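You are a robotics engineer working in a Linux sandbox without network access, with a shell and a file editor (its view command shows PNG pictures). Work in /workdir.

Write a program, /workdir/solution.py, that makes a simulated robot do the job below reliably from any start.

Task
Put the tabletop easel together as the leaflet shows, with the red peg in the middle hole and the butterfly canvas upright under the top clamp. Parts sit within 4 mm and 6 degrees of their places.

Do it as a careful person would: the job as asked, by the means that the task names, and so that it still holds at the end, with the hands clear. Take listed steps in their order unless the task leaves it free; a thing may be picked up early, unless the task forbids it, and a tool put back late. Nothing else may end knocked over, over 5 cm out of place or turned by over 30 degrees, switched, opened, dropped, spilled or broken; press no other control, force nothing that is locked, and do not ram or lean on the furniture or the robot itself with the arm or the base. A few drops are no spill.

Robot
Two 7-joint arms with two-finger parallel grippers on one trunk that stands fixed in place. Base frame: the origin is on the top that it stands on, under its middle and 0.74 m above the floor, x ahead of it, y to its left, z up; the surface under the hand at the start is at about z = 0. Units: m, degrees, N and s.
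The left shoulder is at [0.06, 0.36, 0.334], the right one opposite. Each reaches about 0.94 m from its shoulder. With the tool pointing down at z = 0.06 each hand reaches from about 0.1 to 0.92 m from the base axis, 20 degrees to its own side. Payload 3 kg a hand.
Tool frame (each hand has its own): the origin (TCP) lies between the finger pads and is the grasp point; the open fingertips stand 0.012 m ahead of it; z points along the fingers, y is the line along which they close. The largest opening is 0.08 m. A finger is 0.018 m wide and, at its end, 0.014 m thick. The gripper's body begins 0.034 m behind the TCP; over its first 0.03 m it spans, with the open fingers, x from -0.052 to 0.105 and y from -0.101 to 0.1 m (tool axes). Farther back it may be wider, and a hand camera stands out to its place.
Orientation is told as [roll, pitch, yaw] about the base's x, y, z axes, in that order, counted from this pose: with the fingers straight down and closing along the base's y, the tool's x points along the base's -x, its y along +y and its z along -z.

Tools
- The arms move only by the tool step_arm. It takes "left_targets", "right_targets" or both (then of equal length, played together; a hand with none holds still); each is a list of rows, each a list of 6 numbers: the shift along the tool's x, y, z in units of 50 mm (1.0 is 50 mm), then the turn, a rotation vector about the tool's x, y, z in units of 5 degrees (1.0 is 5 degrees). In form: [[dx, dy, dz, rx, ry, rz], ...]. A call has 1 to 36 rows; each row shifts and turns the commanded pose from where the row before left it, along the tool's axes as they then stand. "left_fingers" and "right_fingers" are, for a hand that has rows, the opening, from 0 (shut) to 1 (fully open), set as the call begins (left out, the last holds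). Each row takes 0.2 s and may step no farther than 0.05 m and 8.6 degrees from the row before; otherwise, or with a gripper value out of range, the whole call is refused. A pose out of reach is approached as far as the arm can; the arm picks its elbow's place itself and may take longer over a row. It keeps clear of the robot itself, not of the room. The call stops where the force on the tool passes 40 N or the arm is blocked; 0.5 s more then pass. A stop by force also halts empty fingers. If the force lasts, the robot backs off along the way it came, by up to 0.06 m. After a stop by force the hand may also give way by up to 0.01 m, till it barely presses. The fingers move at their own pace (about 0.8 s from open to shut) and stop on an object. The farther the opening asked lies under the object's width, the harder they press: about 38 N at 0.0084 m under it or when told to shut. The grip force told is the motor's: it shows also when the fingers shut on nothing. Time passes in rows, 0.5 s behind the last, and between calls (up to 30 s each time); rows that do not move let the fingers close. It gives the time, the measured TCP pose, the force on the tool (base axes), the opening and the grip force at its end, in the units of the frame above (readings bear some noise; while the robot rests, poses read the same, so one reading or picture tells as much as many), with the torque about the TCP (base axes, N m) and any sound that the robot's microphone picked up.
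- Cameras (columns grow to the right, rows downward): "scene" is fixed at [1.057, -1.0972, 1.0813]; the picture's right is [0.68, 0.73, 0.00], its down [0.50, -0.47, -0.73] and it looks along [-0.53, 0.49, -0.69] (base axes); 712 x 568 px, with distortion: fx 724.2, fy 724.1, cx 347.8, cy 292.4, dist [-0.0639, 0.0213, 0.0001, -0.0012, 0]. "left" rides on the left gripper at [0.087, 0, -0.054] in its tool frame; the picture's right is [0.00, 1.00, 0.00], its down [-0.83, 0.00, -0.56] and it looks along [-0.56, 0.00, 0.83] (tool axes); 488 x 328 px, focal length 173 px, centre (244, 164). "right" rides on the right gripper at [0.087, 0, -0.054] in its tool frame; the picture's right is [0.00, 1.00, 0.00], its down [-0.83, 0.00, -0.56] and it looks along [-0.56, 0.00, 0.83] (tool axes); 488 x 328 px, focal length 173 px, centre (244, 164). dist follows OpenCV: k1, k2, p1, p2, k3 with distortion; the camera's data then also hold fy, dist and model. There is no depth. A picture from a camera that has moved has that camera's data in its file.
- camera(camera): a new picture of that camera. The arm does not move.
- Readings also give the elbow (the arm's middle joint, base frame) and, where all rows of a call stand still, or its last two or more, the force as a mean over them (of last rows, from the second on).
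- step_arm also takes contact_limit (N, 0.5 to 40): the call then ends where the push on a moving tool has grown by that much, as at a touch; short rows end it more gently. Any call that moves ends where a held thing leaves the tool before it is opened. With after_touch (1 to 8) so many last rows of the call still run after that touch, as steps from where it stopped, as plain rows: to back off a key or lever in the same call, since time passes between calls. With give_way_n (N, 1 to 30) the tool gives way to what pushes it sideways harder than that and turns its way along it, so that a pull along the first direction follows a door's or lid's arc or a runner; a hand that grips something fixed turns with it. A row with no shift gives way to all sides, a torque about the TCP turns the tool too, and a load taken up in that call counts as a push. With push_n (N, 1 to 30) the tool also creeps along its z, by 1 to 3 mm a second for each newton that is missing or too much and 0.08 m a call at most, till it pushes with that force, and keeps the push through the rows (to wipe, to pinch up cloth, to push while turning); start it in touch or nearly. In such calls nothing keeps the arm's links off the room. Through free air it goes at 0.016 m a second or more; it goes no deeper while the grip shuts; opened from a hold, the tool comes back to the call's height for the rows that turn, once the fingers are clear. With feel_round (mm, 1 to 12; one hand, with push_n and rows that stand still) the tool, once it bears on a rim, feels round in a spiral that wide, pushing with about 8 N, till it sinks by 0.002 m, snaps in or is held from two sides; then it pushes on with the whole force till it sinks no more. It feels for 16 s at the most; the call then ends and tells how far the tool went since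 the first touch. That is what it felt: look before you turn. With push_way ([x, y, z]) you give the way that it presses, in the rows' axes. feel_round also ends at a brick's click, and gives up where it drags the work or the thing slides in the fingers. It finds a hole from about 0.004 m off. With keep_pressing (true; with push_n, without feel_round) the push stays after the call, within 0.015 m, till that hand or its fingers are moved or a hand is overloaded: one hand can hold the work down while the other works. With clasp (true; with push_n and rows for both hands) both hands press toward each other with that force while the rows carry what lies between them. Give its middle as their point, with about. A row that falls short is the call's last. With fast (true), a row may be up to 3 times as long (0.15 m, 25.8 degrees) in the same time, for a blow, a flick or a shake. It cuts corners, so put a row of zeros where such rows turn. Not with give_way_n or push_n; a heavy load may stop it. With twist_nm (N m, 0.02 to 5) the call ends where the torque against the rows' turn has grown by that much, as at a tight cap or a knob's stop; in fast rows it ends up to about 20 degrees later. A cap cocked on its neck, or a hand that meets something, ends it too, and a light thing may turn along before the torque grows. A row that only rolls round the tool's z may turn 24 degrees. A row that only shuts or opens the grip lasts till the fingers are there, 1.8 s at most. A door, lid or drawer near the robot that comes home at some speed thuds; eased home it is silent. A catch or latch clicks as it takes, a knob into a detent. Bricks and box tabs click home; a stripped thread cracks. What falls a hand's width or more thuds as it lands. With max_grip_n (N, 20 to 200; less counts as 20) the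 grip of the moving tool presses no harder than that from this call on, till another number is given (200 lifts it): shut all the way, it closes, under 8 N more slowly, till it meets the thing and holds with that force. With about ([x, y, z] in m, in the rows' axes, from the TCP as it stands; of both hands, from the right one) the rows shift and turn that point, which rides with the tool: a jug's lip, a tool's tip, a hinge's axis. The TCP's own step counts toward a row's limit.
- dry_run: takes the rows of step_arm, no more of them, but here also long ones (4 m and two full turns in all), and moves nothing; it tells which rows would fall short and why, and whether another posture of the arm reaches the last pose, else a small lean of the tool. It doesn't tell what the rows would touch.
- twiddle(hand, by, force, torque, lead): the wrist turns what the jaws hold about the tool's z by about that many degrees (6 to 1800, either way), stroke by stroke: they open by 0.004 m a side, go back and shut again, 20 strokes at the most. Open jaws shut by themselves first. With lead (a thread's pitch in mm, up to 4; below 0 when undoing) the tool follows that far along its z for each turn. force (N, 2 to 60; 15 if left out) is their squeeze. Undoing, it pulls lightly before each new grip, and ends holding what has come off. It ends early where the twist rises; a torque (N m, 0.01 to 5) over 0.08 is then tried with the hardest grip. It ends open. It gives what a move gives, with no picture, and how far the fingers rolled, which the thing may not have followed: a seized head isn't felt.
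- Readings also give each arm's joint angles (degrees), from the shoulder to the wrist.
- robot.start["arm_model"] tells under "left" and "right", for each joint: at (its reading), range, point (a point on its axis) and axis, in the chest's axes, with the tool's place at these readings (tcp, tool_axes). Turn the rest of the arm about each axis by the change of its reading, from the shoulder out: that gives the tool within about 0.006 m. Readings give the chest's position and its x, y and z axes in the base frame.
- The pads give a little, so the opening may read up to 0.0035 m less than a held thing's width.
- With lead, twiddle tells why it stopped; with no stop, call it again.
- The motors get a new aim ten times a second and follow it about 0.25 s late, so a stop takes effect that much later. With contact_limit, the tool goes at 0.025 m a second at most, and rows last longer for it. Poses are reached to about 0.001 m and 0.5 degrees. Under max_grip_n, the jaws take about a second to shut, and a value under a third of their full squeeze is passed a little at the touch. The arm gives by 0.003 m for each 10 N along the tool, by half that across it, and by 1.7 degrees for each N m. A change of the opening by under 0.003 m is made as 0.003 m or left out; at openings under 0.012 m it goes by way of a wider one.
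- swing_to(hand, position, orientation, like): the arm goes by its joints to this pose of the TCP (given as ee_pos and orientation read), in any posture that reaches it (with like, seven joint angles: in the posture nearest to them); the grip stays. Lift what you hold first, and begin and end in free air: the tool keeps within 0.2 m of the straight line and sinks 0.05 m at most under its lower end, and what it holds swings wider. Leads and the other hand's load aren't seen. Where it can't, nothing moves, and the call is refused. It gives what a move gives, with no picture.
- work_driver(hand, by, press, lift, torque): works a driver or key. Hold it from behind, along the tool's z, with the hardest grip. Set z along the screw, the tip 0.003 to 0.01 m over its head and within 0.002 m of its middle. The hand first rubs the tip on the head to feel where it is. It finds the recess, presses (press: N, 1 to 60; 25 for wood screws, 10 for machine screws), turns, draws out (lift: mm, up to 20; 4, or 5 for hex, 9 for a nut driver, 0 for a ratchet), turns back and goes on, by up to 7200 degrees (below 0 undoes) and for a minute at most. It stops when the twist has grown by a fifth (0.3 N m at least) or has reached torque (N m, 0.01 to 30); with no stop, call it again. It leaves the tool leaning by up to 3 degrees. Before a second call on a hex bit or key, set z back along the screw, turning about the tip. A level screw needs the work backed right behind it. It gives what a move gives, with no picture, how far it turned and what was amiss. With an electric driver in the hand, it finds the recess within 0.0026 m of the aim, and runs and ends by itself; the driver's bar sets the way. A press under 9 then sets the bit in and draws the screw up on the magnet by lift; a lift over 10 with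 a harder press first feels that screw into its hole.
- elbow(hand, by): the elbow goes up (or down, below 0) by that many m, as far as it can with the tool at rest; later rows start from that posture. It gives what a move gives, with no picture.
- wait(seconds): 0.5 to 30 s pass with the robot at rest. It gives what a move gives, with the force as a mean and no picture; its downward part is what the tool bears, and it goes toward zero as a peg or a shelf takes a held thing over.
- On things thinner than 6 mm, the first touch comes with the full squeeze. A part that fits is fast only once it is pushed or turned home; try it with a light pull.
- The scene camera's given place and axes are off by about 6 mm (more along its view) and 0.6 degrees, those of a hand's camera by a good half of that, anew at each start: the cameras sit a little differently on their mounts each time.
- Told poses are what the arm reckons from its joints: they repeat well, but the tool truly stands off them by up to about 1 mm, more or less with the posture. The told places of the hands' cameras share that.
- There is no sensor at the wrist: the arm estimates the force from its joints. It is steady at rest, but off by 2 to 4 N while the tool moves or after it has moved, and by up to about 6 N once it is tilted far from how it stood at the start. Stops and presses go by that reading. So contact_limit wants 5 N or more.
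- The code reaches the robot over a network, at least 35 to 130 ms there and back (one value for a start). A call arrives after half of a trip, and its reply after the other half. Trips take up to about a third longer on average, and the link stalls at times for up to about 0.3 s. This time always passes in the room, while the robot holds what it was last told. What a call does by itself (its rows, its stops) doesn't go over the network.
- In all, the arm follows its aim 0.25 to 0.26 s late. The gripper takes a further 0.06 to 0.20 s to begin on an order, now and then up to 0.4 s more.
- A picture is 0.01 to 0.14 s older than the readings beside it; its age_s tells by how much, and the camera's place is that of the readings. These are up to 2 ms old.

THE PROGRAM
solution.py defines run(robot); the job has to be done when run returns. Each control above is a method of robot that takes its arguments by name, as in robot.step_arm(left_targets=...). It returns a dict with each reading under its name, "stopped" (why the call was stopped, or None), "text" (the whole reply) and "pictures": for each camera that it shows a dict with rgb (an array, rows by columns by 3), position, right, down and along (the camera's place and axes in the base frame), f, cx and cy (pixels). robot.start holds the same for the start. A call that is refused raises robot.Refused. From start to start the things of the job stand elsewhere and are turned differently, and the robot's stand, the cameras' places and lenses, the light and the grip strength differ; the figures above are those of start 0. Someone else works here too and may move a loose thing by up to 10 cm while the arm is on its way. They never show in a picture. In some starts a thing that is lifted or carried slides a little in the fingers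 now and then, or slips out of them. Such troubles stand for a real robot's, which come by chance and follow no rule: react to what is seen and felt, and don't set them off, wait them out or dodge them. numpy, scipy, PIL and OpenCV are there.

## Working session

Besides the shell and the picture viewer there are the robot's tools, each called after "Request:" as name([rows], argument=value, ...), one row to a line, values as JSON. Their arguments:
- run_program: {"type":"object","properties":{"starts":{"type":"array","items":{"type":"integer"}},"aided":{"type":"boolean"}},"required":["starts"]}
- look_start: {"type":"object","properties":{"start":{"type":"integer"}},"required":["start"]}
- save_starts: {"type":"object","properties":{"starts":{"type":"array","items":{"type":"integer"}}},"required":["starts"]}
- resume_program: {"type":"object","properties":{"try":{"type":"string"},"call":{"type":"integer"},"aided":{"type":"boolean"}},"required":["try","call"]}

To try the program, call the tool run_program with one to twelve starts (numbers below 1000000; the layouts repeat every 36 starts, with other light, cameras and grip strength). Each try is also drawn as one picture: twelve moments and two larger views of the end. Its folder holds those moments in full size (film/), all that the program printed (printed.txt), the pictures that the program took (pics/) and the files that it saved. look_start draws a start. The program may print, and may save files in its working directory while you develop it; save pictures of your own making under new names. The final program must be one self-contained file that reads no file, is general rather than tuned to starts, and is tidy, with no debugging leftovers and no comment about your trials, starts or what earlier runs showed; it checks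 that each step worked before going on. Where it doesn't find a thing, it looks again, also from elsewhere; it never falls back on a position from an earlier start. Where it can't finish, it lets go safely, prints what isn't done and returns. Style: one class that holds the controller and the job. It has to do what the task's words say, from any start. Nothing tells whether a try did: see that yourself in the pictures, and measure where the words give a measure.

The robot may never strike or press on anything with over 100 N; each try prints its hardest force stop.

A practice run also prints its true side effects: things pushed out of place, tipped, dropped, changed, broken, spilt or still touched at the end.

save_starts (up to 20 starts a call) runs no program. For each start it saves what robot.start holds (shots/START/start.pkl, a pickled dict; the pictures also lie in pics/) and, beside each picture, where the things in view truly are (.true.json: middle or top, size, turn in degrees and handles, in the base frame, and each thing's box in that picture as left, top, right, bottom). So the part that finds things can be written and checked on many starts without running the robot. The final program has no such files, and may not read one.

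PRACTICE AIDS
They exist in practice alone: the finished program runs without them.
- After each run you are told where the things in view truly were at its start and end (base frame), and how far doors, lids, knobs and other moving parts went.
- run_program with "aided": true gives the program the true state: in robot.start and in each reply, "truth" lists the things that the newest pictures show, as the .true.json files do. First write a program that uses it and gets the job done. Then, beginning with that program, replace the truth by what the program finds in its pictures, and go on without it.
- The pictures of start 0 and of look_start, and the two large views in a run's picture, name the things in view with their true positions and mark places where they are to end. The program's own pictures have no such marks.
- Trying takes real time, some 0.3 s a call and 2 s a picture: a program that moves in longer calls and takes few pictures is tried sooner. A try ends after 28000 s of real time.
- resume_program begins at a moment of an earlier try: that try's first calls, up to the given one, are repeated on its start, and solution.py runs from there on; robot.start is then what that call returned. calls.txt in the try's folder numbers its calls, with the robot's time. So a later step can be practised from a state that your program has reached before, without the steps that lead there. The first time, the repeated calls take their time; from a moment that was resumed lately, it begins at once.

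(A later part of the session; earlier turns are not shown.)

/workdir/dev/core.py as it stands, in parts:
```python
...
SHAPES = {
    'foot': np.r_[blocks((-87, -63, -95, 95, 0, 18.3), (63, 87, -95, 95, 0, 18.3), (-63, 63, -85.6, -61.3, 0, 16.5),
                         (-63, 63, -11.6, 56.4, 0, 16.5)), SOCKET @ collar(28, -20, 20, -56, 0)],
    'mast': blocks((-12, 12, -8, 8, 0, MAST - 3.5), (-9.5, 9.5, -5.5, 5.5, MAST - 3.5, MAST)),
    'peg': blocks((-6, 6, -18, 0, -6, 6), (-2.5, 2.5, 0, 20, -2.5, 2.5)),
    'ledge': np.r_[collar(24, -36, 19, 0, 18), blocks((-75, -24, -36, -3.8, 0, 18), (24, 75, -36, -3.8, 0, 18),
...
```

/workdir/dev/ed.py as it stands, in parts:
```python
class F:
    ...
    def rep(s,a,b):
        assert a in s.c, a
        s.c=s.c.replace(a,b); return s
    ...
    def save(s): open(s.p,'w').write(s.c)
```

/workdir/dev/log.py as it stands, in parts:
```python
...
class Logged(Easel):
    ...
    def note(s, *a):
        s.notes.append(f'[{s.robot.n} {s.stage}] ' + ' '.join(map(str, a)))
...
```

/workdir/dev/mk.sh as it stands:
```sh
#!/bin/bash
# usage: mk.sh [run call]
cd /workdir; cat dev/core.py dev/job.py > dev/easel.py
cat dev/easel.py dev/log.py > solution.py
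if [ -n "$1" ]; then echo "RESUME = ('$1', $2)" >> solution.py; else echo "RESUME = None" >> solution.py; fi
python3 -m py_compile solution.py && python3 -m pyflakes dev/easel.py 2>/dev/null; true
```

```bash
cd /workdir && sed -n 680,911p dev/core.py
```

```text
                    self.travel(pose)
                    views.append(self.look())
                except RuntimeError as trouble:
                    print(f'An outlook is left out: {trouble}.')
        return views

    def survey(self, rise):
        """Looks over the table from six sides, finds what is there and measures how the camera sits."""
        self.poses = {}
        views = self.look_round(OUTLOOKS, rise)
        if len(views) < 4:
            return False
        groups = [self.lying(name, self.sweep(views, name, RESTS[name], TABLE_TOP, 1)[0]) for name in ('board', 'foot')]
        self.poses.update(self.fit(views, groups, (8, 6, 4, 3, 2, 1.5), calibrate=True)[0])
        # Only the leaflet's lower edge is matched, which may be off lengthwise: so it is taken to be longer.
        self.poses['leaflet'] = self.sweep(views, 'leaflet', RESTS['leaflet'], TABLE_BACK, 1)[0] @ np.diag([1.7, 1, 1, 1])
        for name in ('canvas', 'mast', 'ledge', 'clamp', 'peg'):
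            self.search(views, name, [RESTS[name]])
        groups = [self.lying(name, pose) for name, pose in self.poses.items() if name != 'leaflet']
        poses, support = self.fit(views, groups, (2, 1.5), calibrate=True)
        self.poses.update(poses)
        self.probe(f'survey {support:.2f}')
        # The board's outline is the same both ways round, but the parts in their berths tell which it is.
        if sum(apply(inv(poses['board']) @ poses[name], MIDDLES[name]) @ BERTHS[name][:3, 3] for name in BERTHS if name in poses) < 0:
            self.poses['board'] = poses['board'] @ turn('z', 180)
        return support > 0.45

    # ---- Planning

    @staticmethod
    def grips(name):
        """Ways to hold a part: a cost, the tool's pose in the part's frame, and the width held."""
        if name == 'foot':
            return [(abs(tilt - 10) / 60, SOCKET @ pointing((0, 0, -17), -Z, ahead, tilt), 56 if ahead[1] else 40)
                    for ahead in (X, -X, Y, -Y) for tilt in (-30, -12, 0, 12, 30, 45)]
        if name == 'mast':
            return [(abs(tilt - 52) / 10 + abs(z - 276) / 20 + high / 3, pointing(z * Z + high * up, -up, -Z, tilt), 24 if up[1] else 16)
                    for up in (X, -X, Y, -Y) for z in (276, 280, 262) for tilt in (52, 45, 35) for high in (2, 7.5)]
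        if name == 'peg':
            return [(abs(tilt + 20) / 5 + height - 8, pointing((0, -16, height), -Z, -Y, tilt), 17)
                    for tilt in (-25, -20, -15) for height in (8, 9)]
        if name == 'ledge':
            return [(abs(tilt - 45) / 10 + abs(x - 62) / 10 + (z - 17) / 3, pointing((side * x, -19.9, z), -Z, -side * X, tilt), 32.2)
                    for side in (-1, 1) for x in (56, 62, 68, 74) for tilt in (45, 38, 30) for z in (17, 20)]
        if name == 'canvas':
            return [(abs(tilt - 42) / 10 + (18 - inset) / 8, pointing((side * (65 - inset), 0, 131 - inset), -Z, -side * X, tilt), 17)
                    for side in (-1, 1) for tilt in (50, 42, 34, 25) for inset in (18, 10)]
        return [(abs(tilt - 32) / 15 + (z - 17) / 3, pointing((0, -8.5, z) - back * ahead, -Z, ahead, tilt), 52 if ahead[1] else 55)
                for ahead in (X, -X, Y, -Y) for tilt in (42, 32, 20, 8) for back in (4, 12) for z in (17, 20)]

    def holds(self, name):
        """Ways to lift a part however it lies, told as the grips are."""
        found = []
        for (point, axis, width), into, side, tilt, back in itertools.product(HOLDS[name], (X, Y, Z, -X, -Y, -Z), (-1, 1), TILTS, (0, 6, 11)):
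            if not axis @ into and into @ self.poses[name][2, :3] < -0.55:
                grip = pointing(point, into, side * np.cross(axis, into), tilt) @ move(z=-back)
                if self.gaps(grip @ np.r_[self.fingers(width + 2, width + 22), HAND, WRIST], SHAPES[name]).min() > 0:
                    found.append((back / 6, grip, width))
        return found

    @staticmethod
    def backed(tool, distance):
        """The tool drawn back from a grip: upwards, or lengthwise where one finger is over the other."""
        return tool @ move(z=-distance) if abs(tool[2, 1]) > 0.25 else move(z=distance) @ tool

    def goals(self, name):
        """The ways in which a part may go in, each with a cost: the part's pose in place and, for the mast, its lean."""
        if name == 'foot':
            return [(0, move(self.poses['board'][0, 3] + 40, -690) @ turn('z', -170), None)]
        host, place = PLACES[name]
        goal = self.poses[host] @ place
        if name == 'mast':
            return [(cost, goal @ turn('z', spin), np.array([side, front])) for side in (-1, 1)
                    for cost, spin, front in ((0, 0, -1), (5, 180, 1))]
        if name == 'peg':
            return [(abs(roll) / 60, goal @ turn('y', roll), None) for roll in (-40, 40, -55, 55)]
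        return [(0, goal, None)]

    @staticmethod
    def leaning(goal, lean, angle, inset, depth):
        """The mast leaning both ways, with its low corner so far inside the socket's corner and below the rim."""
        return (goal @ move(*lean * (CORNER - inset), SOCKET_DEPTH - depth)
                @ twist((0, 0, 0, -lean[1] * angle, lean[0] * angle, 0)) @ move(*-lean * CORNER))

    def approach(self, name, goal, lean, grip):
        """A part's poses on its way home: in sight of its host, at the entry, and in place."""
        back = 20 * (self.misses % 2)
        if name == 'mast':
            entry = self.leaning(goal, lean, LEAN, 5, -8)
            return [move(*(goal @ grip)[:2, 2] * -(60 + back), 25) @ entry, entry, goal]
        if name == 'foot':
            offsets = (0, 0, 30), (0, 0, 30)
        elif name == 'peg':
            offsets = (0, -26, 0) - (65 + back) * grip[:3, 2], (0, -22, 0) - 25 * grip[:3, 2]
        elif name == 'canvas':
            offsets = (0, -45 - back, 25), (0, -1, 12)
        else:
            rise = MAST - PLACES[name][1][2, 3]
            offsets = (0, -90 - back, rise + 12), (0, 0, rise + 4)
        return [goal @ move(*offset) for offset in offsets] + [goal]

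    def tightness(self, tools, boxes, obstacles):
        """A cost that grows as the hand comes near things; the fingertips may come nearer than the rest."""
        gaps = self.gaps(np.array(tools)[:, None] @ np.r_[boxes, HAND, WRIST], obstacles).min(0)
        tips, rest = gaps[:len(boxes)].min(), gaps[len(boxes):].min()
        return np.inf if tips < -1.5 or rest < 1 else 3 / (tips + 2) + 6 / rest

    def plan_placing(self, name, grip, width):
        """The cheapest way to put a part in place with this grip: the cost, which goal, and the posture to begin in."""
        obstacles = self.obstacles(name)
        best = (np.inf, None, None)
        for index, (cost, goal, lean) in enumerate(self.goals(name)):
            tools = [pose @ grip for pose in self.approach(name, goal, lean, grip)]
            tools.append(tools[-1] @ move(z=-HOVER))
            between = tools[1] @ twist(untwist(inv(tools[1]) @ tools[2]) / 2)
            cost += self.tightness(tools + [between], self.fingers(width, width + 14), obstacles)
            if cost < best[0]:
                strain, posture = self.posture(tools, obstacles)
                best = min(best, (cost + strain, index, posture), key=lambda option: option[0])
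        return best

    def plan_parking(self, name, grip, width):
        """The cheapest way to set a part down on a free spot, as far as can be right way up: cost, tool pose and posture."""
        obstacles, options = self.obstacles(name), []
        load, fingers = inv(grip) @ SHAPES[name], self.fingers(width, width + 14)
        for spot, heading, tilt in itertools.product(SPOTS, range(0, 360, 45), TILTS):
            spot = apply(self.poses['board'], spot)
            tool = pointing(spot, -Z, turn('z', heading)[:3, 0], tilt)
            up, boxes = (tool @ inv(grip))[2, :3], tool @ np.r_[load, fingers, HAND, WRIST]
            if np.abs(up).max() > 0.99:
                tool[2, 3] += spot[2] + 4 - (boxes[:, 2, 3] - np.abs(boxes[:, 2, :3]).sum(1)).min()
                part = tool @ inv(grip)
                wrong = {'mast': abs(up[2]), 'peg': abs(up[1])}.get(name, 1 - up[2])
                cramped = max(420 - norm((spot - self.pivots[0])[:2]), 0)
                cost = 15 * wrong + apply(part, MIDDLES[name])[2] / 10 + cramped / 40 + self.random.uniform(0, 2)
                options.append((cost + self.tightness([tool], np.r_[load, fingers], obstacles), tool))
        for cost, tool in sorted(options, key=lambda option: option[0])[:12]:
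            strain, posture = self.posture([move(z=HOVER) @ tool, tool], obstacles)
            if cost + strain < np.inf:
                return cost + strain, tool, posture
        return np.inf, None, None

    def best_reach(self, options, opening, obstacles):
        """The best of some options, each a cost and the tool poses to go through: its whole cost, its poses and a posture."""
        rated = [(cost + self.tightness(tools, self.fingers(opening, opening), obstacles), tools) for cost, tools in options]
        best = (np.inf, None, None)
        for cost, tools in sorted(rated, key=lambda option: option[0]):
            if cost + 0.5 < best[0]:
                strain, posture = self.posture(tools, obstacles)
                best = min(best, (cost + strain, tools, posture), key=lambda option: option[0])
        return best

    @staticmethod
    def clasps(side):
        """Ways to set one corner of the shut fingertips on the flat canvas's side, in the frame of the hinge."""
        for (camera, lean), yaw, roll in itertools.product(((1, 12), (1, 22), (-1, 35)), (-30, -12, 12, 30), (-14, 0, 14)):
            grip = turn('xy', (roll, yaw)) @ pointing((0, 0, 0), -Y, camera * side * X, -camera * lean)
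            corners = apply(grip, [(x, y, 12) for x in (-9, 9) for y in (-14, 14)])
            corner = corners[np.argmin(side * corners[:, 0])]
            height = corner[1] - corners[:, 1].min()
            if height < 11:
                yield height / 10, move(65 * side, max(height - 6.5, 0)) @ move(*-corner) @ grip

    def hinge_path(self, hinge):
        """The poses of the hinge between two fingertips: at the canvas, lifted level, over a free spot and down there."""
        level = twist(np.r_[0, 0, 0, np.degrees(np.cross(hinge[:3, 0], hinge[:3, 0] * (1, 1, 0)))]) @ move(*-hinge[:3, 3]) @ hinge
        upright = turn('z', np.degrees(np.arctan2(hinge[1, 0], hinge[0, 0]))) @ move(z=4) @ SHAPES['canvas']
        spots = [apply(self.poses['board'], spot) for spot in SPOTS]
        spot = next((spot for spot in spots if self.gaps(move(*spot) @ upright, self.obstacles('canvas')).min() > 3), spots[0])
        return [hinge, move(*hinge[:2, 3], HINGE + 45) @ level, *[move(*spot + (HINGE + rise) * Z) @ level for rise in (40, -3)]]

    def plan_clasping(self):
        """The best way to take the flat canvas between both hands: the hinge's path, and each hand's grip and posture."""
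        best, obstacles = (np.inf,), self.obstacles('canvas')[len(self.other_arm):]
        for twin, right in itertools.product(TWINS['canvas'], (-1, 1)):
            hinge = self.poses['canvas'] @ twin @ move(z=HINGE)
            if hinge[2, 1] < 0 or right * hinge[1, 0] > 0.5:
                continue
            path, hands, limbs = self.hinge_path(hinge), {}, []
            total = 1 - twin[2, 2] + self.random.uniform(0, 2)
            for hand, side in (('left', -right), ('right', right)):
                self.use(hand)
                frames = [move(z=HOVER) @ hinge @ move(x=10 * side), hinge @ move(x=10 * side), *path]
                cost, tools, posture = self.best_reach([(cost, frames @ grip) for cost, grip in self.clasps(side)], 0, obstacles)
                total += cost
                if total >= best[0]:
                    break
                hands[hand] = side, inv(hinge) @ tools[2], posture
                postures = itertools.accumulate(tools, lambda last, tool: self.inverse(tool, last, 20)[0], initial=posture[None])
                limbs.append([self.limbs(posture) for posture, in postures])
            else:
                if min(self.gaps(*pair).min() for pair in zip(*limbs)) > 5:
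                    best = total, path, hands
        self.use('right')
        return best[1:]

    def plan_dragging(self):
        """A way to drag the flat canvas towards where both hands reach it well: the tool's poses and a posture."""
        canvas, obstacles = self.poses['canvas'], self.obstacles('canvas')
        middle, ways = apply(canvas, MIDDLES['canvas']), []
        for x, y, yaw in self.random.uniform((-60, -150, -45), (150, 150, 45), (600, 3)):
            shifts = np.array([move(*middle) @ twist((x * k, y * k, 0, 0, 0, yaw * k)) @ move(*-middle) for k in np.linspace(0, 1, 7)])
            gaps = self.gaps(move(z=6) @ shifts @ canvas @ SHAPES['canvas'], obstacles)[:, 0]
            heading = np.degrees(np.arctan2(canvas[1, 0], canvas[0, 0])) + yaw
            dropped = move(*middle[:2] + (x, y), 12) @ turn('xz', (90, heading)) @ move(z=-65) @ SHAPES['canvas']
            if gaps.min() > min(gaps[0], 5) - 2 and self.gaps(dropped, obstacles).min() > 3:
                off = middle[:2] + (x, y) - (self.poses['board'][0, 3] + 85, -300)
                ways.append((norm(off) / 15 + abs((heading + 15) % 90 - 45) / 10, shifts[::3]))
        presses = [pointing(middle + 24 * Z, -Z, turn('z', heading)[:3, 0], tilt) for heading in range(0, 360, 30) for tilt in (-28, 0, 28)]
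        for _, shifts in sorted(ways, key=lambda way: way[0])[:24:4]:
            cost, tools, posture = self.best_reach([(0, [move(z=HOVER) @ press, *shifts @ press]) for press in presses], 70, obstacles)
            if cost < np.inf:
                return tools, posture
        return ()

    def plan_grasp(self, name, grips, plan_next):
        """The best of these grips for taking a part and going on with it: the grip, its width, the opening and a posture."""
        obstacles, options = self.obstacles(name), []
        for (cost, grip, width), spare in itertools.product(grips, (22, 12)):
            tools = [self.backed(self.poses[name] @ grip, distance) for distance in (HOVER, 40, 20, 8, 0)]
            cost += self.tightness(tools, self.fingers(width, width + spare), obstacles) + 10 / spare
            options.append((cost + self.random.uniform(0, 2) * max(self.fumbles - 1, 0), grip, width, width + spare, [tools[0], tools[-1]]))
        best = (np.inf,)
        for cost, grip, width, opening, tools in sorted(options, key=lambda option: option[0]):
            if cost + 1 >= best[0]:
                break
            strain, posture = self.posture(tools, obstacles)
            if cost + strain < best[0]:
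                cost += strain + plan_next(name, grip, width)[0]
                best = min(best, (cost, grip, width, opening, posture), key=lambda option: option[0])
        return best[1:]
```

```bash
cd /workdir && cat dev/job.py
```

```text
    # ---- Keeping track

    def find(self, name, rise=0):
        """Looks for a part from above, round the hand and then over the whole table, and takes a closer look at it."""
        def round_about(x, y, height, corners):
            return [((np.clip(x, 200 + height / 2, 480) + u * height, y + v * height, height), -200 * v, 15) for u, v in corners]

        self.jaws(80)
        for outlooks in (round_about(*self.tool[:2, 3], 330, ((-0.1, 0.33), (0.1, -0.33))), OUTLOOKS[3:], OUTLOOKS[:3], OUTLOOKS):
            if self.search(self.look_round(outlooks, rise), name, self.falls(name), give=12):
                x, y, z = apply(self.poses[name], MIDDLES[name])
                views = self.look_round(round_about(x, y, 200 + z, ((-0.3, -0.3), (0.3, -0.3), (0.3, 0.3), (-0.3, 0.3))), rise)
                if self.search(views, name, self.falls(name), (x - 110, x + 110, y - 110, y + 110), 12):
                    return
        raise LookupError(f'the {name} is not to be found')

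    def flat(self, name):
        return name == 'canvas' and abs(self.poses[name][2, 1]) > 0.8

    def find_easel(self):
        """Looks for the foot from over the mast's height; what is built on it goes with it."""
        foot = self.poses['foot']
        self.find('foot', 130)
        self.poses.update({part: self.poses['foot'] @ inv(foot) @ self.poses[part] for part in self.built[1:]})
        self.easel_lost = False

    def measure_load(self, view):
        """Measures how the held part sits in the fingers, where it may have slid or swung."""
        name, load = self.held, {self.held: self.tool @ self.in_hand}
        if name == 'peg':
            poses, support = self.fit([view], [(load, self.tool @ move(z=9), (0.8, 1.5, 3, 0.2, 2.5, 0.2))], (8, 5, 3, 2, 1.5))
        else:
            poses, support = self.fit([view], [(load, self.tool, (1, 1, 1, 0.5, 1, 0.5))], (4, 3, 2.5, 2, 1.5, 1.5))
        downs = -(self.pickup[0] @ inv(self.in_hand))[2, :3], -self.tool[2, :3]
        for fars, pitches in (((0, 5, 11), (0, -6, 6, -13, 13)), ((0, 8, 16, 23), range(-40, 41, 8))):
            shifts = {(far * x, 0, far * z, 0, pitch, 0) for far in fars for x, _, z in downs for pitch in pitches}
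            slid, better = self.refit([view], load, self.tool, (3, 1, 3, 1, 6, 1), shifts)
            self.probe(f'load {support:.2f} {better:.2f}')
            if better > support + 0.12:
                poses, support = slid, better
            if support > 0.55:
                break
        self.probe(f'slid {untwist(inv(self.tool) @ poses[name] @ inv(self.in_hand))} {support:.2f}')
        if support < SEEN:
            raise RuntimeError(f'the {name} has shifted in the fingers')
        self.poses.update(poses)
        self.in_hand = inv(self.tool) @ poses[name]

    def measure_easel(self, view):
        """Measures where the easel stands and how its mast leans, and tells whether it is still about there."""
        foot, slack = self.poses['foot'], (4, 4, 0.5, 0.1, 0.1, 2)
        level = move(*foot[:2, 3]) @ turn('z', np.degrees(np.arctan2(foot[1, 0], foot[0, 0])))
        easel = {part: level @ inv(foot) @ self.poses[part] for part in self.built}
        poses, support = self.fit([view], [(easel, level, slack)])
        if support < 0.6 or self.misses:
            shifts = [(x, y, 0, 0, 0, yaw) for x in (0, -7, 7) for y in (0, -7, 7, 14) for yaw in (0, -4, 4)]
            shifted, better = self.refit([view], easel, level, slack, shifts)
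            if better > support + 0.06:
                poses, support = shifted, better
        self.easel_lost = support < SEEN + 0.07
        if not self.easel_lost:
            self.poses.update(poses)
            if 'mast' in easel:
                upper, socket = {part: poses[part] for part in self.built[1:]}, poses['foot'] @ SOCKET @ move(z=-20)
                self.poses.update(self.fit([view], [(upper, socket, (0.1, 0.1, 0.1, 1, 1, 1))])[0])
        return not self.easel_lost

    def measure_part(self, view, name):
        """Looks for a part at its place: its pose, whether it is seen, and its error as a share of what is allowed."""
        host, place = PLACES[name]
        goal = self.poses[host] @ place
        slack = {'mast': (0.3, 0.3, 0.5, 1, 1, 1), 'peg': (0.5, 3, 0.5, 1, 0.1, 1),
                 'canvas': (4, 2, 0.5, 1, 0.3, 1.5)}.get(name, (0.5, 0.5, 2, 1, 1, 1))
        poses, support = self.fit([view], [({name: goal}, goal, slack)])
        off = inv(goal) @ poses[name]
        error = max(norm(apply(off, MIDDLES[name]) - MIDDLES[name]) / 4, norm(untwist(off)[3:]) / 6)
        self.probe(f'misplacement {name} {error:.2f} {support:.2f}')
        return poses[name], support > SEEN, error

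    def front_views(self):
        """Views of the whole easel from in front of it, taken one by one as they are wanted."""
        for side in (-110, 0):
            x, y, _ = self.poses['foot'][:3, :3] @ (side, -230, 0)
            yield from self.look_round([(self.poses['foot'][:3, 3] + (x, y, 330), np.degrees(np.arctan2(-y, -x)), -15)])

    # ---- The job

    def pick_up(self, name):
        """Takes a part so that it can go into its place. If it lies badly for that, things are rearranged first."""
        for _ in range(8):
            self.target = name
            for part in STEPS[len(self.built):]:
                if part not in self.poses:
                    self.find(part)
            plan = self.plan_grasp(name, self.grips(name), self.plan_placing)
            if plan:
                return self.take(name, *plan)
            if not self.rearrange(name):
                break
        raise RuntimeError(f'the {name} lies where it cannot be gripped')

    def rearrange(self, name):
        """Sets a part down better or, if it cannot be lifted, moves its nearest neighbour out of the way."""
        gaps = {part: self.gaps(self.poses[name] @ SHAPES[name], self.poses[part] @ SHAPES[part]).min()
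                for part in STEPS[len(self.built):]}
        for part in sorted((part for part in gaps if gaps[part] < 80), key=gaps.get):
            plan = self.plan_grasp(part, self.holds(part), self.plan_parking)
            if plan:
                self.take(part, *plan)
                self.park(part)
                return True
            if part == name and self.flat(name) and (self.stand_up() or self.drag()):
                return True
        return False

    def drag(self):
        """Drags the flat canvas some way under two fingertips, and tells whether there was a way to try it."""
        plan = self.plan_dragging()
        if not plan:
            return False
        (above, start, *_, end), posture = plan
        self.jaws(70)
        self.travel(above, posture)
        self.slide(start, 4, touch=7)
        way = self.line(self.aim, self.aim @ inv(start) @ end, 1.7, 1)
        self.follow([self.aim] * 6 + way, push_n=6)
        self.slide(move(z=HOVER) @ self.tool)
        self.find('canvas')
        return True

    def stand_up(self):
        """Takes the flat canvas between both hands and stands it on its edge, and tells whether there was a way to try it."""
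        plan = self.plan_clasping()
        if not plan:
            return False
        path, hands = plan
        try:
            for hand, (side, grip, posture) in reversed(hands.items()):
                self.use(hand)
                self.jaws(0)
                self.travel(move(z=HOVER) @ path[0] @ move(x=10 * side) @ grip, posture)
            for hand, (side, grip, _) in hands.items():
                self.use(hand)
                beside = path[0] @ move(x=10 * side) @ grip
                if self.slide(beside, 4, touch=7) and self.tool[2, 3] > beside[2, 3] + 3:
                    raise RuntimeError('the fingers met something beside the canvas')
                self.slide(path[0] @ move(x=1.5 * side) @ grip, 2)
            self.clasp(path, hands)
        finally:
            for hand, (side, *_) in hands.items():
                self.use(hand)
                self.slide(move(*12 * side * path[1][:3, 0]) @ self.aim, 4)
            self.use('left')
            with contextlib.suppress(RuntimeError):
                self.travel(*PARKED)
            self.use('right')
        self.find('canvas')
        return True

    def clasp(self, path, hands):
        """Carries the canvas along the hinge's path. Rocking the hands against each other lets it swing down upright."""
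        start, lifted, over, down = path
        steps = [(frame, 0) for frame in [start] * 9 + self.line(start, lifted, 5) + self.line(lifted, over, 8)]
        steps += [(over, min(11, (80 - k) / 3) * np.sin(k * np.pi / 8)) for k in range(80)]
        steps += [(frame, 0) for frame in self.line(over, down, 3)]
        rows = {f'{hand}_targets': self.rows([frame @ turn('x', side * angle) @ move(*-grip[:3, 3]) @ grip for frame, angle in steps])
                for hand, (side, grip, _) in hands.items()}
        span = norm(hands['left'][1][:3, 3] - hands['right'][1][:3, 3])
        for k in range(0, len(steps) - 1, 10):
            stopped = self.step(**{key: value[k:k + 10] for key, value in rows.items()}, clasp=True, push_n=4,
                                about=(inv(hands['right'][1])[:3, 3] / 1000).tolist())['stopped']
            gap = 1000 * norm(np.subtract(self.reply['left_ee_pos'], self.reply['right_ee_pos']))
            self.probe(f'clasp {gap - span:.1f} {self.reply["left_wrist_force"]} {self.reply["right_wrist_force"]}')
            if stopped or abs(gap - span) > 10:
                raise RuntimeError('the canvas was lost between the hands')

    def park(self, name):
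        cost, tool, posture = self.plan_parking(name, inv(self.in_hand), self.held_width)
        if np.isinf(cost):
            return self.put_back()
        self.travel(move(z=25) @ tool, posture)
        self.set_down(35)
        self.find(name)

    def take(self, name, grip, width, opening, posture):
        """Grips a part and lifts it, looking again on the way down in case it has been moved."""
        self.target = name
        self.jaws(opening)
        self.travel(self.backed(self.poses[name] @ grip, HOVER), posture)
        views, group = [], self.lying(name, self.poses[name], 2)
        for distance in (25, 0, None):
            views.append(self.look())
            poses = self.fit(views, [group], (6, 4, 2.5, 1.5, 1.5))[0]
            shift = norm(apply(poses[name], MIDDLES[name]) - apply(self.poses[name], MIDDLES[name]))
            if self.fit(views[-1:], [(poses, group[1], [0.2] * 6)], (1.5,))[1] < SEEN or shift > (4 if views[1:] else 8):
                raise RuntimeError(f'the {name} is not where it was')
            self.poses.update(poses)
            if distance is not None and self.slide(self.backed(self.poses[name] @ grip, distance), 4, touch=7):
                raise RuntimeError(f'the fingers met something on their way to the {name}')
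        self.pickup = self.poses[name], posture
        off = untwist(inv(self.poses[name] @ grip) @ self.tool) * (1, 0, 1, 0, 1, 0)
        self.close_on(name, width, inv(grip @ twist(off)))
        if self.slide(move(z=20 if name == 'foot' else HOVER) @ self.aim, 10):
            raise RuntimeError(f'the {name} does not come free')

    def close_on(self, name, width, in_hand):
        self.jaws(0)
        if not -4.5 < self.opening - width < 2.5:
            raise RuntimeError(f'the fingers did not close on the {name}')
        self.held, self.held_width, self.in_hand = name, self.opening, in_hand

    def let_go(self, retreat):
        if self.held:
            self.poses[self.held], self.held = self.tool @ self.in_hand, None
        self.jaws(self.opening + 14)
        self.slide(retreat, 10)

    def withdraw(self):
        """Opens the empty hand and draws it away from whatever it may touch."""
        self.let_go(self.backed(self.aim, np.clip(250 - self.aim[2, 3], 0, HOVER)))

    def set_down(self, depth):
        """Lowers the hand by so much or until its load bears, and lets go."""
        goal = move(z=-depth) @ self.aim
        if self.slide(goal, 2, touch=5):
            self.slide(goal, 2, touch=8)
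        self.let_go(self.backed(self.aim, HOVER))

    def put_back(self):
        tool, posture = self.pickup[0] @ inv(self.in_hand), self.pickup[1]
        self.travel(move(z=HOVER) @ tool, posture)
        self.slide(move(z=20) @ tool, 4, touch=8)
        self.set_down(self.aim[2, 3] - tool[2, 3] + 1.5)

    def carry(self, pose, step, touch=None, about=(0, 0, 0)):
        """Moves the held part to a pose, and tells whether it was stopped."""
        return self.slide(pose @ inv(self.in_hand), step, touch, apply(self.in_hand, about))

    def held_point(self, frame, point=(0, 0, 0)):
        """Where a point of the held part is in a frame."""
        return apply(inv(frame) @ self.tool @ self.in_hand, point)

    def lower(self, goal, stages, seat=3.5):
        """Lowers the held part along its axis, each stage to a height over the goal, and tells how high it ends.

        A touch within the seat ends it. Higher up a light touch may be only friction, so it tries again a little harder.
        """
        for height, step in stages:
            for touch in (5, 7, 10):
                stopped = self.carry(goal @ move(z=height), step, touch)
                self.probe(f'lower {height} {self.held_point(goal)} {stopped}')
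                if not stopped or self.held_point(goal)[2] < seat:
                    break
            if stopped:
                break
        return self.held_point(goal)[2]

    def tip_in(self, goal, lean):
        """Sets the leaning mast's low corner into the socket, draws it into the socket's corner and rights it there."""
        corner, inset = (*lean * CORNER, 0), (6, 7.5, 4)[self.misses % 3]
        self.carry(self.leaning(goal, lean, LEAN, inset, 10), 1.5, 5)
        depth = SOCKET_DEPTH - self.held_point(goal, corner)[2] - 0.3
        self.probe(f'depth {depth:.1f}')
        # The arm gives as the corner is held back, which would lift it over the rim: so it is aimed deeper.
        self.carry(self.leaning(goal, lean, LEAN, inset - 9, depth + 2.5), 1.5)
        self.carry(self.leaning(goal, lean, 0, inset - 9, depth + 0.5), 8, about=corner)
        height = SOCKET_DEPTH - depth - 10
        return (self.lower(self.leaning(goal, lean, 0, inset - 8, SOCKET_DEPTH), [(height, 1.5)]) < height + 3
                and abs(self.lower(self.leaning(goal, lean, 0, inset - 6.5, SOCKET_DEPTH), [(8, 4), (-9, 1.5)], 6)) < 6)

    def plug_in(self, goal):
        """Pushes the peg in. The easel gives way to a peg that misses the hole, so it has to be seen to stay put."""
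        mast = self.poses['mast']
        self.poses.update(self.fit([self.look()], [({'mast': mast}, goal, (1, 0.1, 1.5, 0.1, 0.1, 0.1))], (2.5, 2, 1.5, 1.5))[0])
        spiral = 0.5 * np.sqrt(self.misses) * np.exp(2.4j * self.misses)
        goal = self.poses['mast'] @ move(spiral.imag, 0, 0.6 - spiral.real) @ inv(mast) @ goal
        easel = {part: self.poses[part] for part in self.built}
        self.carry(goal @ move(y=-25), 4)
        for short in (13, 1):
            self.carry(goal @ move(y=-short), 1.5)
            poses, support = self.fit([self.look()], [(easel, goal, (1.5, 1.5, 1.5, 1, 1, 1))], (4, 2.5, 1.5))
            tip = self.held_point(poses['mast'] @ PLACES['peg'][1], (0, 20, 0))
            self.probe(f'tip {tip} {support:.2f}')
            if support < 0.42 or tip[1] < 20 - short - 3:
                return False
        return True

    def bring(self, name):
        """Carries the held part into sight of its place and measures both: the goal, the lean and the entry."""
        cost, index, posture = self.plan_placing(name, inv(self.in_hand), self.held_width)
        if np.isinf(cost):
            raise RuntimeError(f'the {name} cannot reach its place as it is held')
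        self.travel(self.approach(name, *self.goals(name)[index][1:], inv(self.in_hand))[0] @ inv(self.in_hand), posture)
        if self.built:
            view = self.look()
            self.measure_load(view)
            if not self.measure_easel(view):
                raise RuntimeError('the easel is not where it was')
        _, goal, lean = self.goals(name)[index]
        return goal, lean, self.approach(name, goal, lean, inv(self.in_hand))[1]

    def stand_foot(self):
        """Stands the foot where the arm can reach all round it."""
        goal = self.bring('foot')[0]
        self.lower(goal, [(-4, 1.5)])
        self.let_go(self.aim @ move(z=-HOVER))
        poses, support = self.fit([self.look()], [({'foot': goal}, goal, (3, 3, 0.5, 0.2, 0.2, 2))])
        if support < SEEN:
            raise RuntimeError('the foot does not stand where it was put')
        self.poses.update(poses)

    def put(self, name):
        """Brings the held part to its place. It lets go only once the part is felt or seen to be home."""
        goal, lean, entry = self.bring(name)
        if self.carry(entry, 10, 8):
            raise RuntimeError(f'the {name} met something on its way')
        if name == 'mast':
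            seated = self.tip_in(goal, lean)
        elif name == 'peg':
            seated = self.plug_in(goal)
        else:
            stages = [] if name == 'canvas' else [((inv(goal) @ entry)[2, 3] - 12, 1.5), (5, 5)]
            seated = -7.5 < self.lower(goal, stages + [(-10, 1.5)]) < 4.5
        if not (seated and self.release(name, goal)):
            axis = -goal[:3, 1] if name == 'peg' else goal[:3, 2]
            self.slide(move(*axis * (axis @ (entry - self.tool @ self.in_hand)[:3, 3] + 5)) @ self.aim, 4)
            raise RuntimeError(f'the {name} did not go into its place')

    def release(self, name, goal):
        """Lets go and looks whether the part sits in its place. If it sits badly, it takes hold of it again."""
        host, place = PLACES[name]
        tool, posture, width, spin = self.aim, self.joints, self.held_width, inv(self.poses[host] @ place) @ goal
        self.let_go(tool @ move(z=-HOVER))
        self.poses[name] = goal
        for view in itertools.chain([self.look()], self.front_views()):
            self.measure_easel(view)
            pose, seen, error = self.measure_part(view, name)
            if seen and error < 0.8:
                self.poses[name] = pose if name in ('mast', 'canvas') else self.poses[host] @ place
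                return True
        if not seen:
            raise RuntimeError(f'the {name} did not stay in its place')
        self.travel(tool @ move(z=-HOVER), posture)
        self.slide(tool, 4, touch=7)
        self.close_on(name, width, inv(self.tool) @ pose @ spin)
        return False

    def build(self, name):
        """Does one step of the leaflet, making good whatever goes wrong on the way."""
        self.target, self.misses, self.fumbles = name, 0, 0
        for _ in range(TRIES):
            try:
                if self.held and (self.held != name or self.misses % 2 == 0):
                    self.put_back()
                if not self.held:
                    if self.fumbles:
                        self.withdraw()
                    if self.easel_lost:
                        self.find_easel()
                    self.pick_up(name)
                if name == 'foot':
                    self.stand_foot()
                else:
                    self.put(name)
                self.built.append(name)
                return
            except RuntimeError as trouble:
                print(f'Setback: {trouble}.')
                self.probe('entry')
                if self.held:
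                    self.misses += 1
                else:
                    self.fumbles += 1
                    self.poses.pop(self.target, None)
        raise RuntimeError(f'the {name} would not go into its place')

    def inspect(self):
        """Steps back and looks at the finished easel: the parts that are not seen to be in their places."""
        doubtful = STEPS[1:]
        for view in self.front_views():
            self.measure_easel(view)
            verdicts = {name: self.measure_part(view, name) for name in doubtful}
            doubtful = [name for name, (_, seen, error) in verdicts.items() if not seen or error > 1]
            if not doubtful:
                break
        return doubtful

    def probe(self, text):
        pass

    def prepare(self):
        self.use('left')
        if not self.swing(*PARKED):
            raise RuntimeError('the left arm cannot make way')
        self.use('right')
        if not any(self.survey(rise) for rise in (0, 40, 80)):
            raise LookupError('the board and the foot are not to be found')

    def give_up(self):
        """Puts down what the hand holds, where it came from or else straight below, and takes the hand away."""
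        for way in (self.put_back, lambda: self.set_down(self.tool[2, 3])):
            with contextlib.suppress(RuntimeError):
                if self.held:
                    way()
        with contextlib.suppress(RuntimeError):
            self.withdraw()

    def run(self):
        try:
            self.prepare()
            for name in STEPS[len(self.built):]:
                self.build(name)
        except (RuntimeError, LookupError) as trouble:
            self.give_up()
            print(f'Stopped: {trouble}. Not in place: {", ".join(STEPS[len(self.built):])}.')
            return
        doubtful = self.inspect()
        print(f'Put together, but not seen to be in place: {", ".join(doubtful)}.' if doubtful else 'The easel is put together.')


def run(robot):
    Easel(robot).run()
```

```bash
cd /workdir && cat dev/log.py; cat dev/ed.py dev/n.sh; ls runs | tail -30
```

```text
import pickle, time, traceback, sys, copy
np.set_printoptions(suppress=True, linewidth=200, precision=1)
STATE = ('poses', 'built', 'held', 'in_hand', 'held_width', 'mount', 'aim', 'pickup', 'misses', 'fumbles', 'easel_lost', 'target')
class Proxy:
    def __init__(s, robot, start): s._r, s.start, s.n, s.last = robot, start, 0, start
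    def __getattr__(s, k):
        f = getattr(s._r, k)
        if k == 'Refused': return f
        def g(**a):
            s.n += 1; s.last = f(**a); return s.last
        return g
class Logged(Easel):
    def __init__(s, robot):
        s.L = []; s.notes = []; s.snaps = {}; s.reply = robot.start; s.stage = 'start'; s.t0 = time.process_time()
        super().__init__(robot)
    def note(s, *a):
        s.notes.append(f'[{s.robot.n} {s.stage}] ' + ' '.join(map(str, a)))
    def read(s, reply):
        old = s.reply; super().read(reply)
        if old is reply: return
        if reply.get('stopped'): s.note('STOP', reply['stopped'][:110].replace('stopped in ', '').replace('(right hand)', ''), reply[s.hand + '_wrist_force'], 'w', round(s.opening, 1), reply['right_finger_force'], 'at', s.tool[:3, 3].round(), 't', reply['clock'])
        t = reply.get('text', '')
        for line in t.split('\n'):
            if 'sound' in line.lower() or 'heard' in line.lower(): s.note('SOUND', line)
    def look(s):
        v = super().look(); got = s.robot.last
        v['id'] = len(s.L)
        s.L.append(dict(pic=got['pictures']['right'], truth=got.get('truth'), stage=s.stage, tool=s.tool, opening=s.opening, mount=s.mount, before=dict(s.poses), held=s.held, in_hand=s.in_hand, built=list(s.built), call=s.robot.n,
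                        read={k: x for k, x in s.reply.items() if k not in ('pictures', 'arm_model', 'truth')}))
        return v
    def fit(s, views, groups, *a, **k):
        poses, sup = super().fit(views, groups, *a, **k)
        if s.stage != 'survey' and not s.stage.startswith('search') and not s.stage.startswith('measure_load') and not s.quiet:
            s.L[views[-1]['id']].setdefault('after', {}).update(poses)
            s.note('fit v', [v['id'] for v in views], f'{sup:.2f}', *['+'.join(g[0]) + f' {untwist(inv(g[1]) @ poses[n] @ inv(g[0][n]) @ g[1])}' for g in groups for n in list(g[0])[:1]])
        return poses, sup
    quiet = False
    def refit(s, views, members, frame, *a, **k):
        s.quiet = True; poses, sup = super().refit(views, members, frame, *a, **k); s.quiet = False; n = list(members)[0]
        if not s.stage.startswith('measure_load'):
            s.L[views[-1]['id']].setdefault('after', {}).update(poses)
            s.note('refit v', [v['id'] for v in views], f'{sup:.2f}', '+'.join(members), untwist(inv(frame) @ poses[n] @ inv(members[n]) @ frame))
        return poses, sup
    def slide(s, goal, *a, **k):
        r = super().slide(goal, *a, **k)
        s.note('slide', 'err', untwist(inv(s.aim) @ s.tool), 'F', s.reply[s.hand + '_wrist_force'], 'w', round(s.opening, 1), 'q', s.joints.round().astype(int), 'STOPPED' if r else '')
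        return r
    def swing(s, pose, posture):
        r = super().swing(pose, posture)
        if not r: s.note('REFUSED', s.joints.round(), np.round(posture))
        elif np.abs(s.joints - posture).max() > 15: s.note('swing off', np.round(posture), s.joints.round())
        return r
    def route(s, a, b, obs):
        t = time.process_time(); r = super().route(a, b, obs)
        if len(r) > 2: s.note('route', s.held, np.round(s.rate(r, obs), 2).tolist(), s.forward(r)[0][:, :3, 3].round().astype(int).tolist(), round(time.process_time() - t, 1))
        return r
    def probe(s, text):
        s.note('PROBE', text)
        if text == 'entry': s.look()
    def plan_grasp(s, name, *a):
        t = time.process_time(); r = super().plan_grasp(name, *a); s.note('grip', a[1].__name__, *([untwist(r[0]).round(), r[1], r[2], r[3].round()] if r else []), round(time.process_time() - t)); return r
    def rel(s):
        return {n: untwist(inv(s.poses[h] @ P) @ s.poses[n]) for n, (h, P) in PLACES.items() if n in s.built and n in s.poses and h in s.poses}
def _wrap(m):
    def f(s, *a, **k):
        old, s.stage = s.stage, m + (' ' + a[0] if a and isinstance(a[0], str) else '')
        if m in ('pick_up', 'put', 'find', 'inspect', 'stand_foot'):
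            s.snaps[s.robot.n] = copy.deepcopy({k: getattr(s, k) for k in STATE if hasattr(s, k)}); s.note('BEGIN')
        try: return getattr(Easel, m)(s, *a, **k)
        except (RuntimeError, LookupError) as e:
            if not hasattr(e, 'seen'): e.seen = 1; s.note('TROUBLE', e)
            raise
        finally:
            if m == 'measure_load' and s.held: s.L[-1].setdefault('after', {})[s.held] = s.poses[s.held]
            if m == 'survey': s.note('mount', untwist(s.mount).round(2))
            s.stage = old
    if hasattr(Easel, m): setattr(Logged, m, f)
for _m in ('survey', 'find', 'search', 'take', 'put', 'measure_load', 'release', 'inspect', 'stand_foot', 'put_back', 'pick_up', 'park', 'stand_up', 'drag'): _wrap(_m)
def run(robot):
    if RESUME:
        D = pickle.load(open(f'/workdir/runs/{RESUME[0]}/log.pkl', 'rb'))
        E = Logged(Proxy(robot, D['start'])); E.robot.n = RESUME[1]
        E.read(robot.start); E.use('right'); E.__dict__.update(D['snaps'][RESUME[1]]); E.prepare = lambda: None; E.poses.pop('table', None)
    else:
        E = Logged(Proxy(robot, robot.start))
    try: E.run()
    except Exception: print(traceback.format_exc()[-600:])
    finally:
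        pickle.dump(dict(L=E.L, poses=E.poses, mount=E.mount, snaps=E.snaps, start=E.robot.start), open('log.pkl', 'wb'))
        open('notes.txt', 'w').write('\n'.join(E.notes) + '\n')
        print('built', len(E.built), 'cpu', round(time.process_time() - E.t0))
class F:
    def __init__(s,p): s.p=p; s.c=open(p).read()
    def rep(s,a,b):
        assert a in s.c, a
        s.c=s.c.replace(a,b); return s
    def cut(s,a,b,new):
        i=s.c.index(a); j=s.c.index(b,i) if b else len(s.c); s.c=s.c[:i]+new+s.c[j:]; return s
    def save(s): open(s.p,'w').write(s.c)
#!/bin/bash
# n.sh run pattern [count]
grep -E "$2" runs/$1/notes.txt | sed -E 's/ +/ /g; s/\[ /[/g; s/the force on the tool changed by as much as//; s/ q \[.*\]//; s/PROBE //' | cut -c1-130 | head -${3:-40}
026_start71
027_start70
028_start56
029_start56
030_start60
030_start72
030_start73
030_start74
030_start75
030_start76
030_start77
030_start78
031_start72
032_start72
033_start56
034_start76
034_start77
034_start78
034_start79
034_start80
034_start81
034_start82
034_start83
035_start78
036_start78
037_start78
038_start77
039_start77
040_start77
041_start77
```

```bash
cd /workdir && python3 - <<'E'
import sys; sys.path.insert(0,'dev')
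from ed import F
F('dev/core.py').rep("canvas @ SHAPES['canvas'], obstacles)[:, 0]","canvas @ SHAPES['canvas'], obstacles)").save()
F('dev/log.py').rep("if not hasattr(e, 'seen'): e.seen = 1; s.note('TROUBLE', e)","""if not hasattr(e, 'seen'):
                e.seen = 1; s.note('TROUBLE', e)
                if isinstance(e, (IndexError, KeyError)): print('BUG', traceback.format_exc()[-700:])""").save()
E
dev/mk.sh 034_start77 146
```

```text
(no output)
```

Request:
resume_program(try="034_start77", call=146, aided=true)

```text
start 77: the program ran to its end; ended at 579 s after 135 calls; force stops 0; side effects: none; picture: runs/042_start77/film.png
truly, at the start (base frame, m): easel foot middle [0.241, -0.554, 0.035], turned -130.0 degrees; easel mast middle [0.238, -0.21, 0.021], turned -177.0 degrees; ledge peg middle [0.301, -0.087, 0.015], turned 93.0 degrees; canvas ledge middle [0.326, -0.309, 0.019], turned -74.0 degrees; butterfly canvas middle [0.17, -0.153, 0.071], turned 93.0 degrees; top clamp middle [0.358, -0.158, 0.015], turned -149.0 degrees; easel parts board middle [0.253, -0.209, 0.01], turned 93.0 degrees
truly, at the end (base frame, m): easel foot middle [0.294, -0.69, 0.035], turned -170.0 degrees; easel mast middle [0.303, -0.741, 0.169], turned -170.0 degrees; ledge peg middle [0.3, -0.721, 0.114], turned -155.0 degrees; canvas ledge middle [0.3, -0.724, 0.135], turned -170.0 degrees; butterfly canvas middle [0.302, -0.732, 0.205], turned 98.0 degrees; top clamp middle [0.306, -0.755, 0.272], turned -170.0 degrees
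An outlook is left out: a pose is out of reach.
An outlook is left out: a pose is out of reach.
Setback: the canvas was lost between the hands.
An outlook is left out: a pose is out of reach.
An outlook is left out: a pose is out of reach.
The easel is put together.
built 6 cpu 59
```

```bash
cd /workdir && dev/n.sh 042_start77 'BEGIN|TROUBLE|clasp|found|STOP|SOUND|grip|misplace' 80
```

```text
[146 pick_up canvas] BEGIN
[146 find canvas] BEGIN
[158 search] found 0.83
[173 search] found 0.78
[173 pick_up canvas] grip plan_placing 0
[173 pick_up canvas] grip plan_parking 0
[184 find canvas] BEGIN
[191 search] found 0.75
[196 search] found 0.74
[196 pick_up canvas] grip plan_placing 0
[196 pick_up canvas] grip plan_parking 0
[207 stand_up] clasp -0.9 [0.0, 1.3, -0.4] [1.1, -3.4, -1.4]
[208 stand_up] clasp -1.5 [-0.7, 2.7, -1.2] [3.4, -5.4, -0.6]
[209 stand_up] clasp -1.8 [-0.9, 2.1, -1.2] [2.4, -4.4, -1.4]
[210 stand_up] clasp -2.5 [-0.3, 3.4, -1.8] [3.1, -6.3, -1.3]
[211 stand_up] STOP row 4 (left hand): the arm was blocked (forearm on the other arm); the commanded pose is now the me [1.5, -3.3
[211 stand_up] clasp -1.5 [0.9, 1.0, 0.1] [1.5, -3.3, -0.6]
[212 stand_up] STOP row 2 (left hand): the arm was blocked (forearm on the other arm); the commanded pose is now the me [0.8, -0.3
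[212 stand_up] slide err [-0. 0. 0. 0. -0. -0.] F [0.8, -0.3, 0.4] w 0.0 STOPPED
[213 stand_up] STOP row 3 (left hand): the arm was blocked (arm near the other arm); the commanded pose is now the meas [1.1, -3.7
[213 stand_up] slide err [0. 0. 0. -0. -0. -0.] F [1.1, -3.7, 0.5] w 0.0 STOPPED
[215 stand_up] TROUBLE the canvas was lost between the hands
[218 pick_up canvas] BEGIN
[218 find canvas] BEGIN
[224 search] found 0.64
[229 search] found 0.64
[229 pick_up canvas] grip plan_placing [47. 0. 113. -0. -138. -0.] 17 39 [-28. -1. -10. 146. 22. 73. 18.] 0
[238 put canvas] BEGIN
[246 put canvas] STOP row 12 :  was asked; the commanded pose now [2.7, -0.4, 2.1] w 16.7 34.0 at [257. -751. 251.] t 512.6
[246 put canvas] slide err [-0.4 0.4 -0.1 -0.1 0.3 0.2] F [2.7, -0.4, 2.1] w 16.7 STOPPED
[249 release canvas] misplacement canvas 0.42 0.75
[249 pick_up clamp] BEGIN
[249 pick_up clamp] grip plan_placing [0. 4. 17. 116. -116. 21.] 52 74 [16. 9. 6. 152. 47. 44. 41.] 3
[262 put clamp] BEGIN
[272 put clamp] STOP row 8 :  was asked; the commanded pose now l [5.0, 0.0, 1.4] w 51.7 34.0 at [309. -769. 282.] t 566.9
[272 put clamp] slide err [0.6 0.1 0.3 -0.2 0.2 -0.1] F [5.0, 0.0, 1.4] w 51.7 STOPPED
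[275 release clamp] misplacement clamp 0.14 0.77
[275 inspect] BEGIN
[281 inspect] misplacement mast 0.13 0.64
[281 inspect] misplacement peg 0.27 0.64
[281 inspect] misplacement ledge 0.17 0.67
[281 inspect] misplacement canvas 0.29 0.67
[281 inspect] misplacement clamp 0.15 0.74
```

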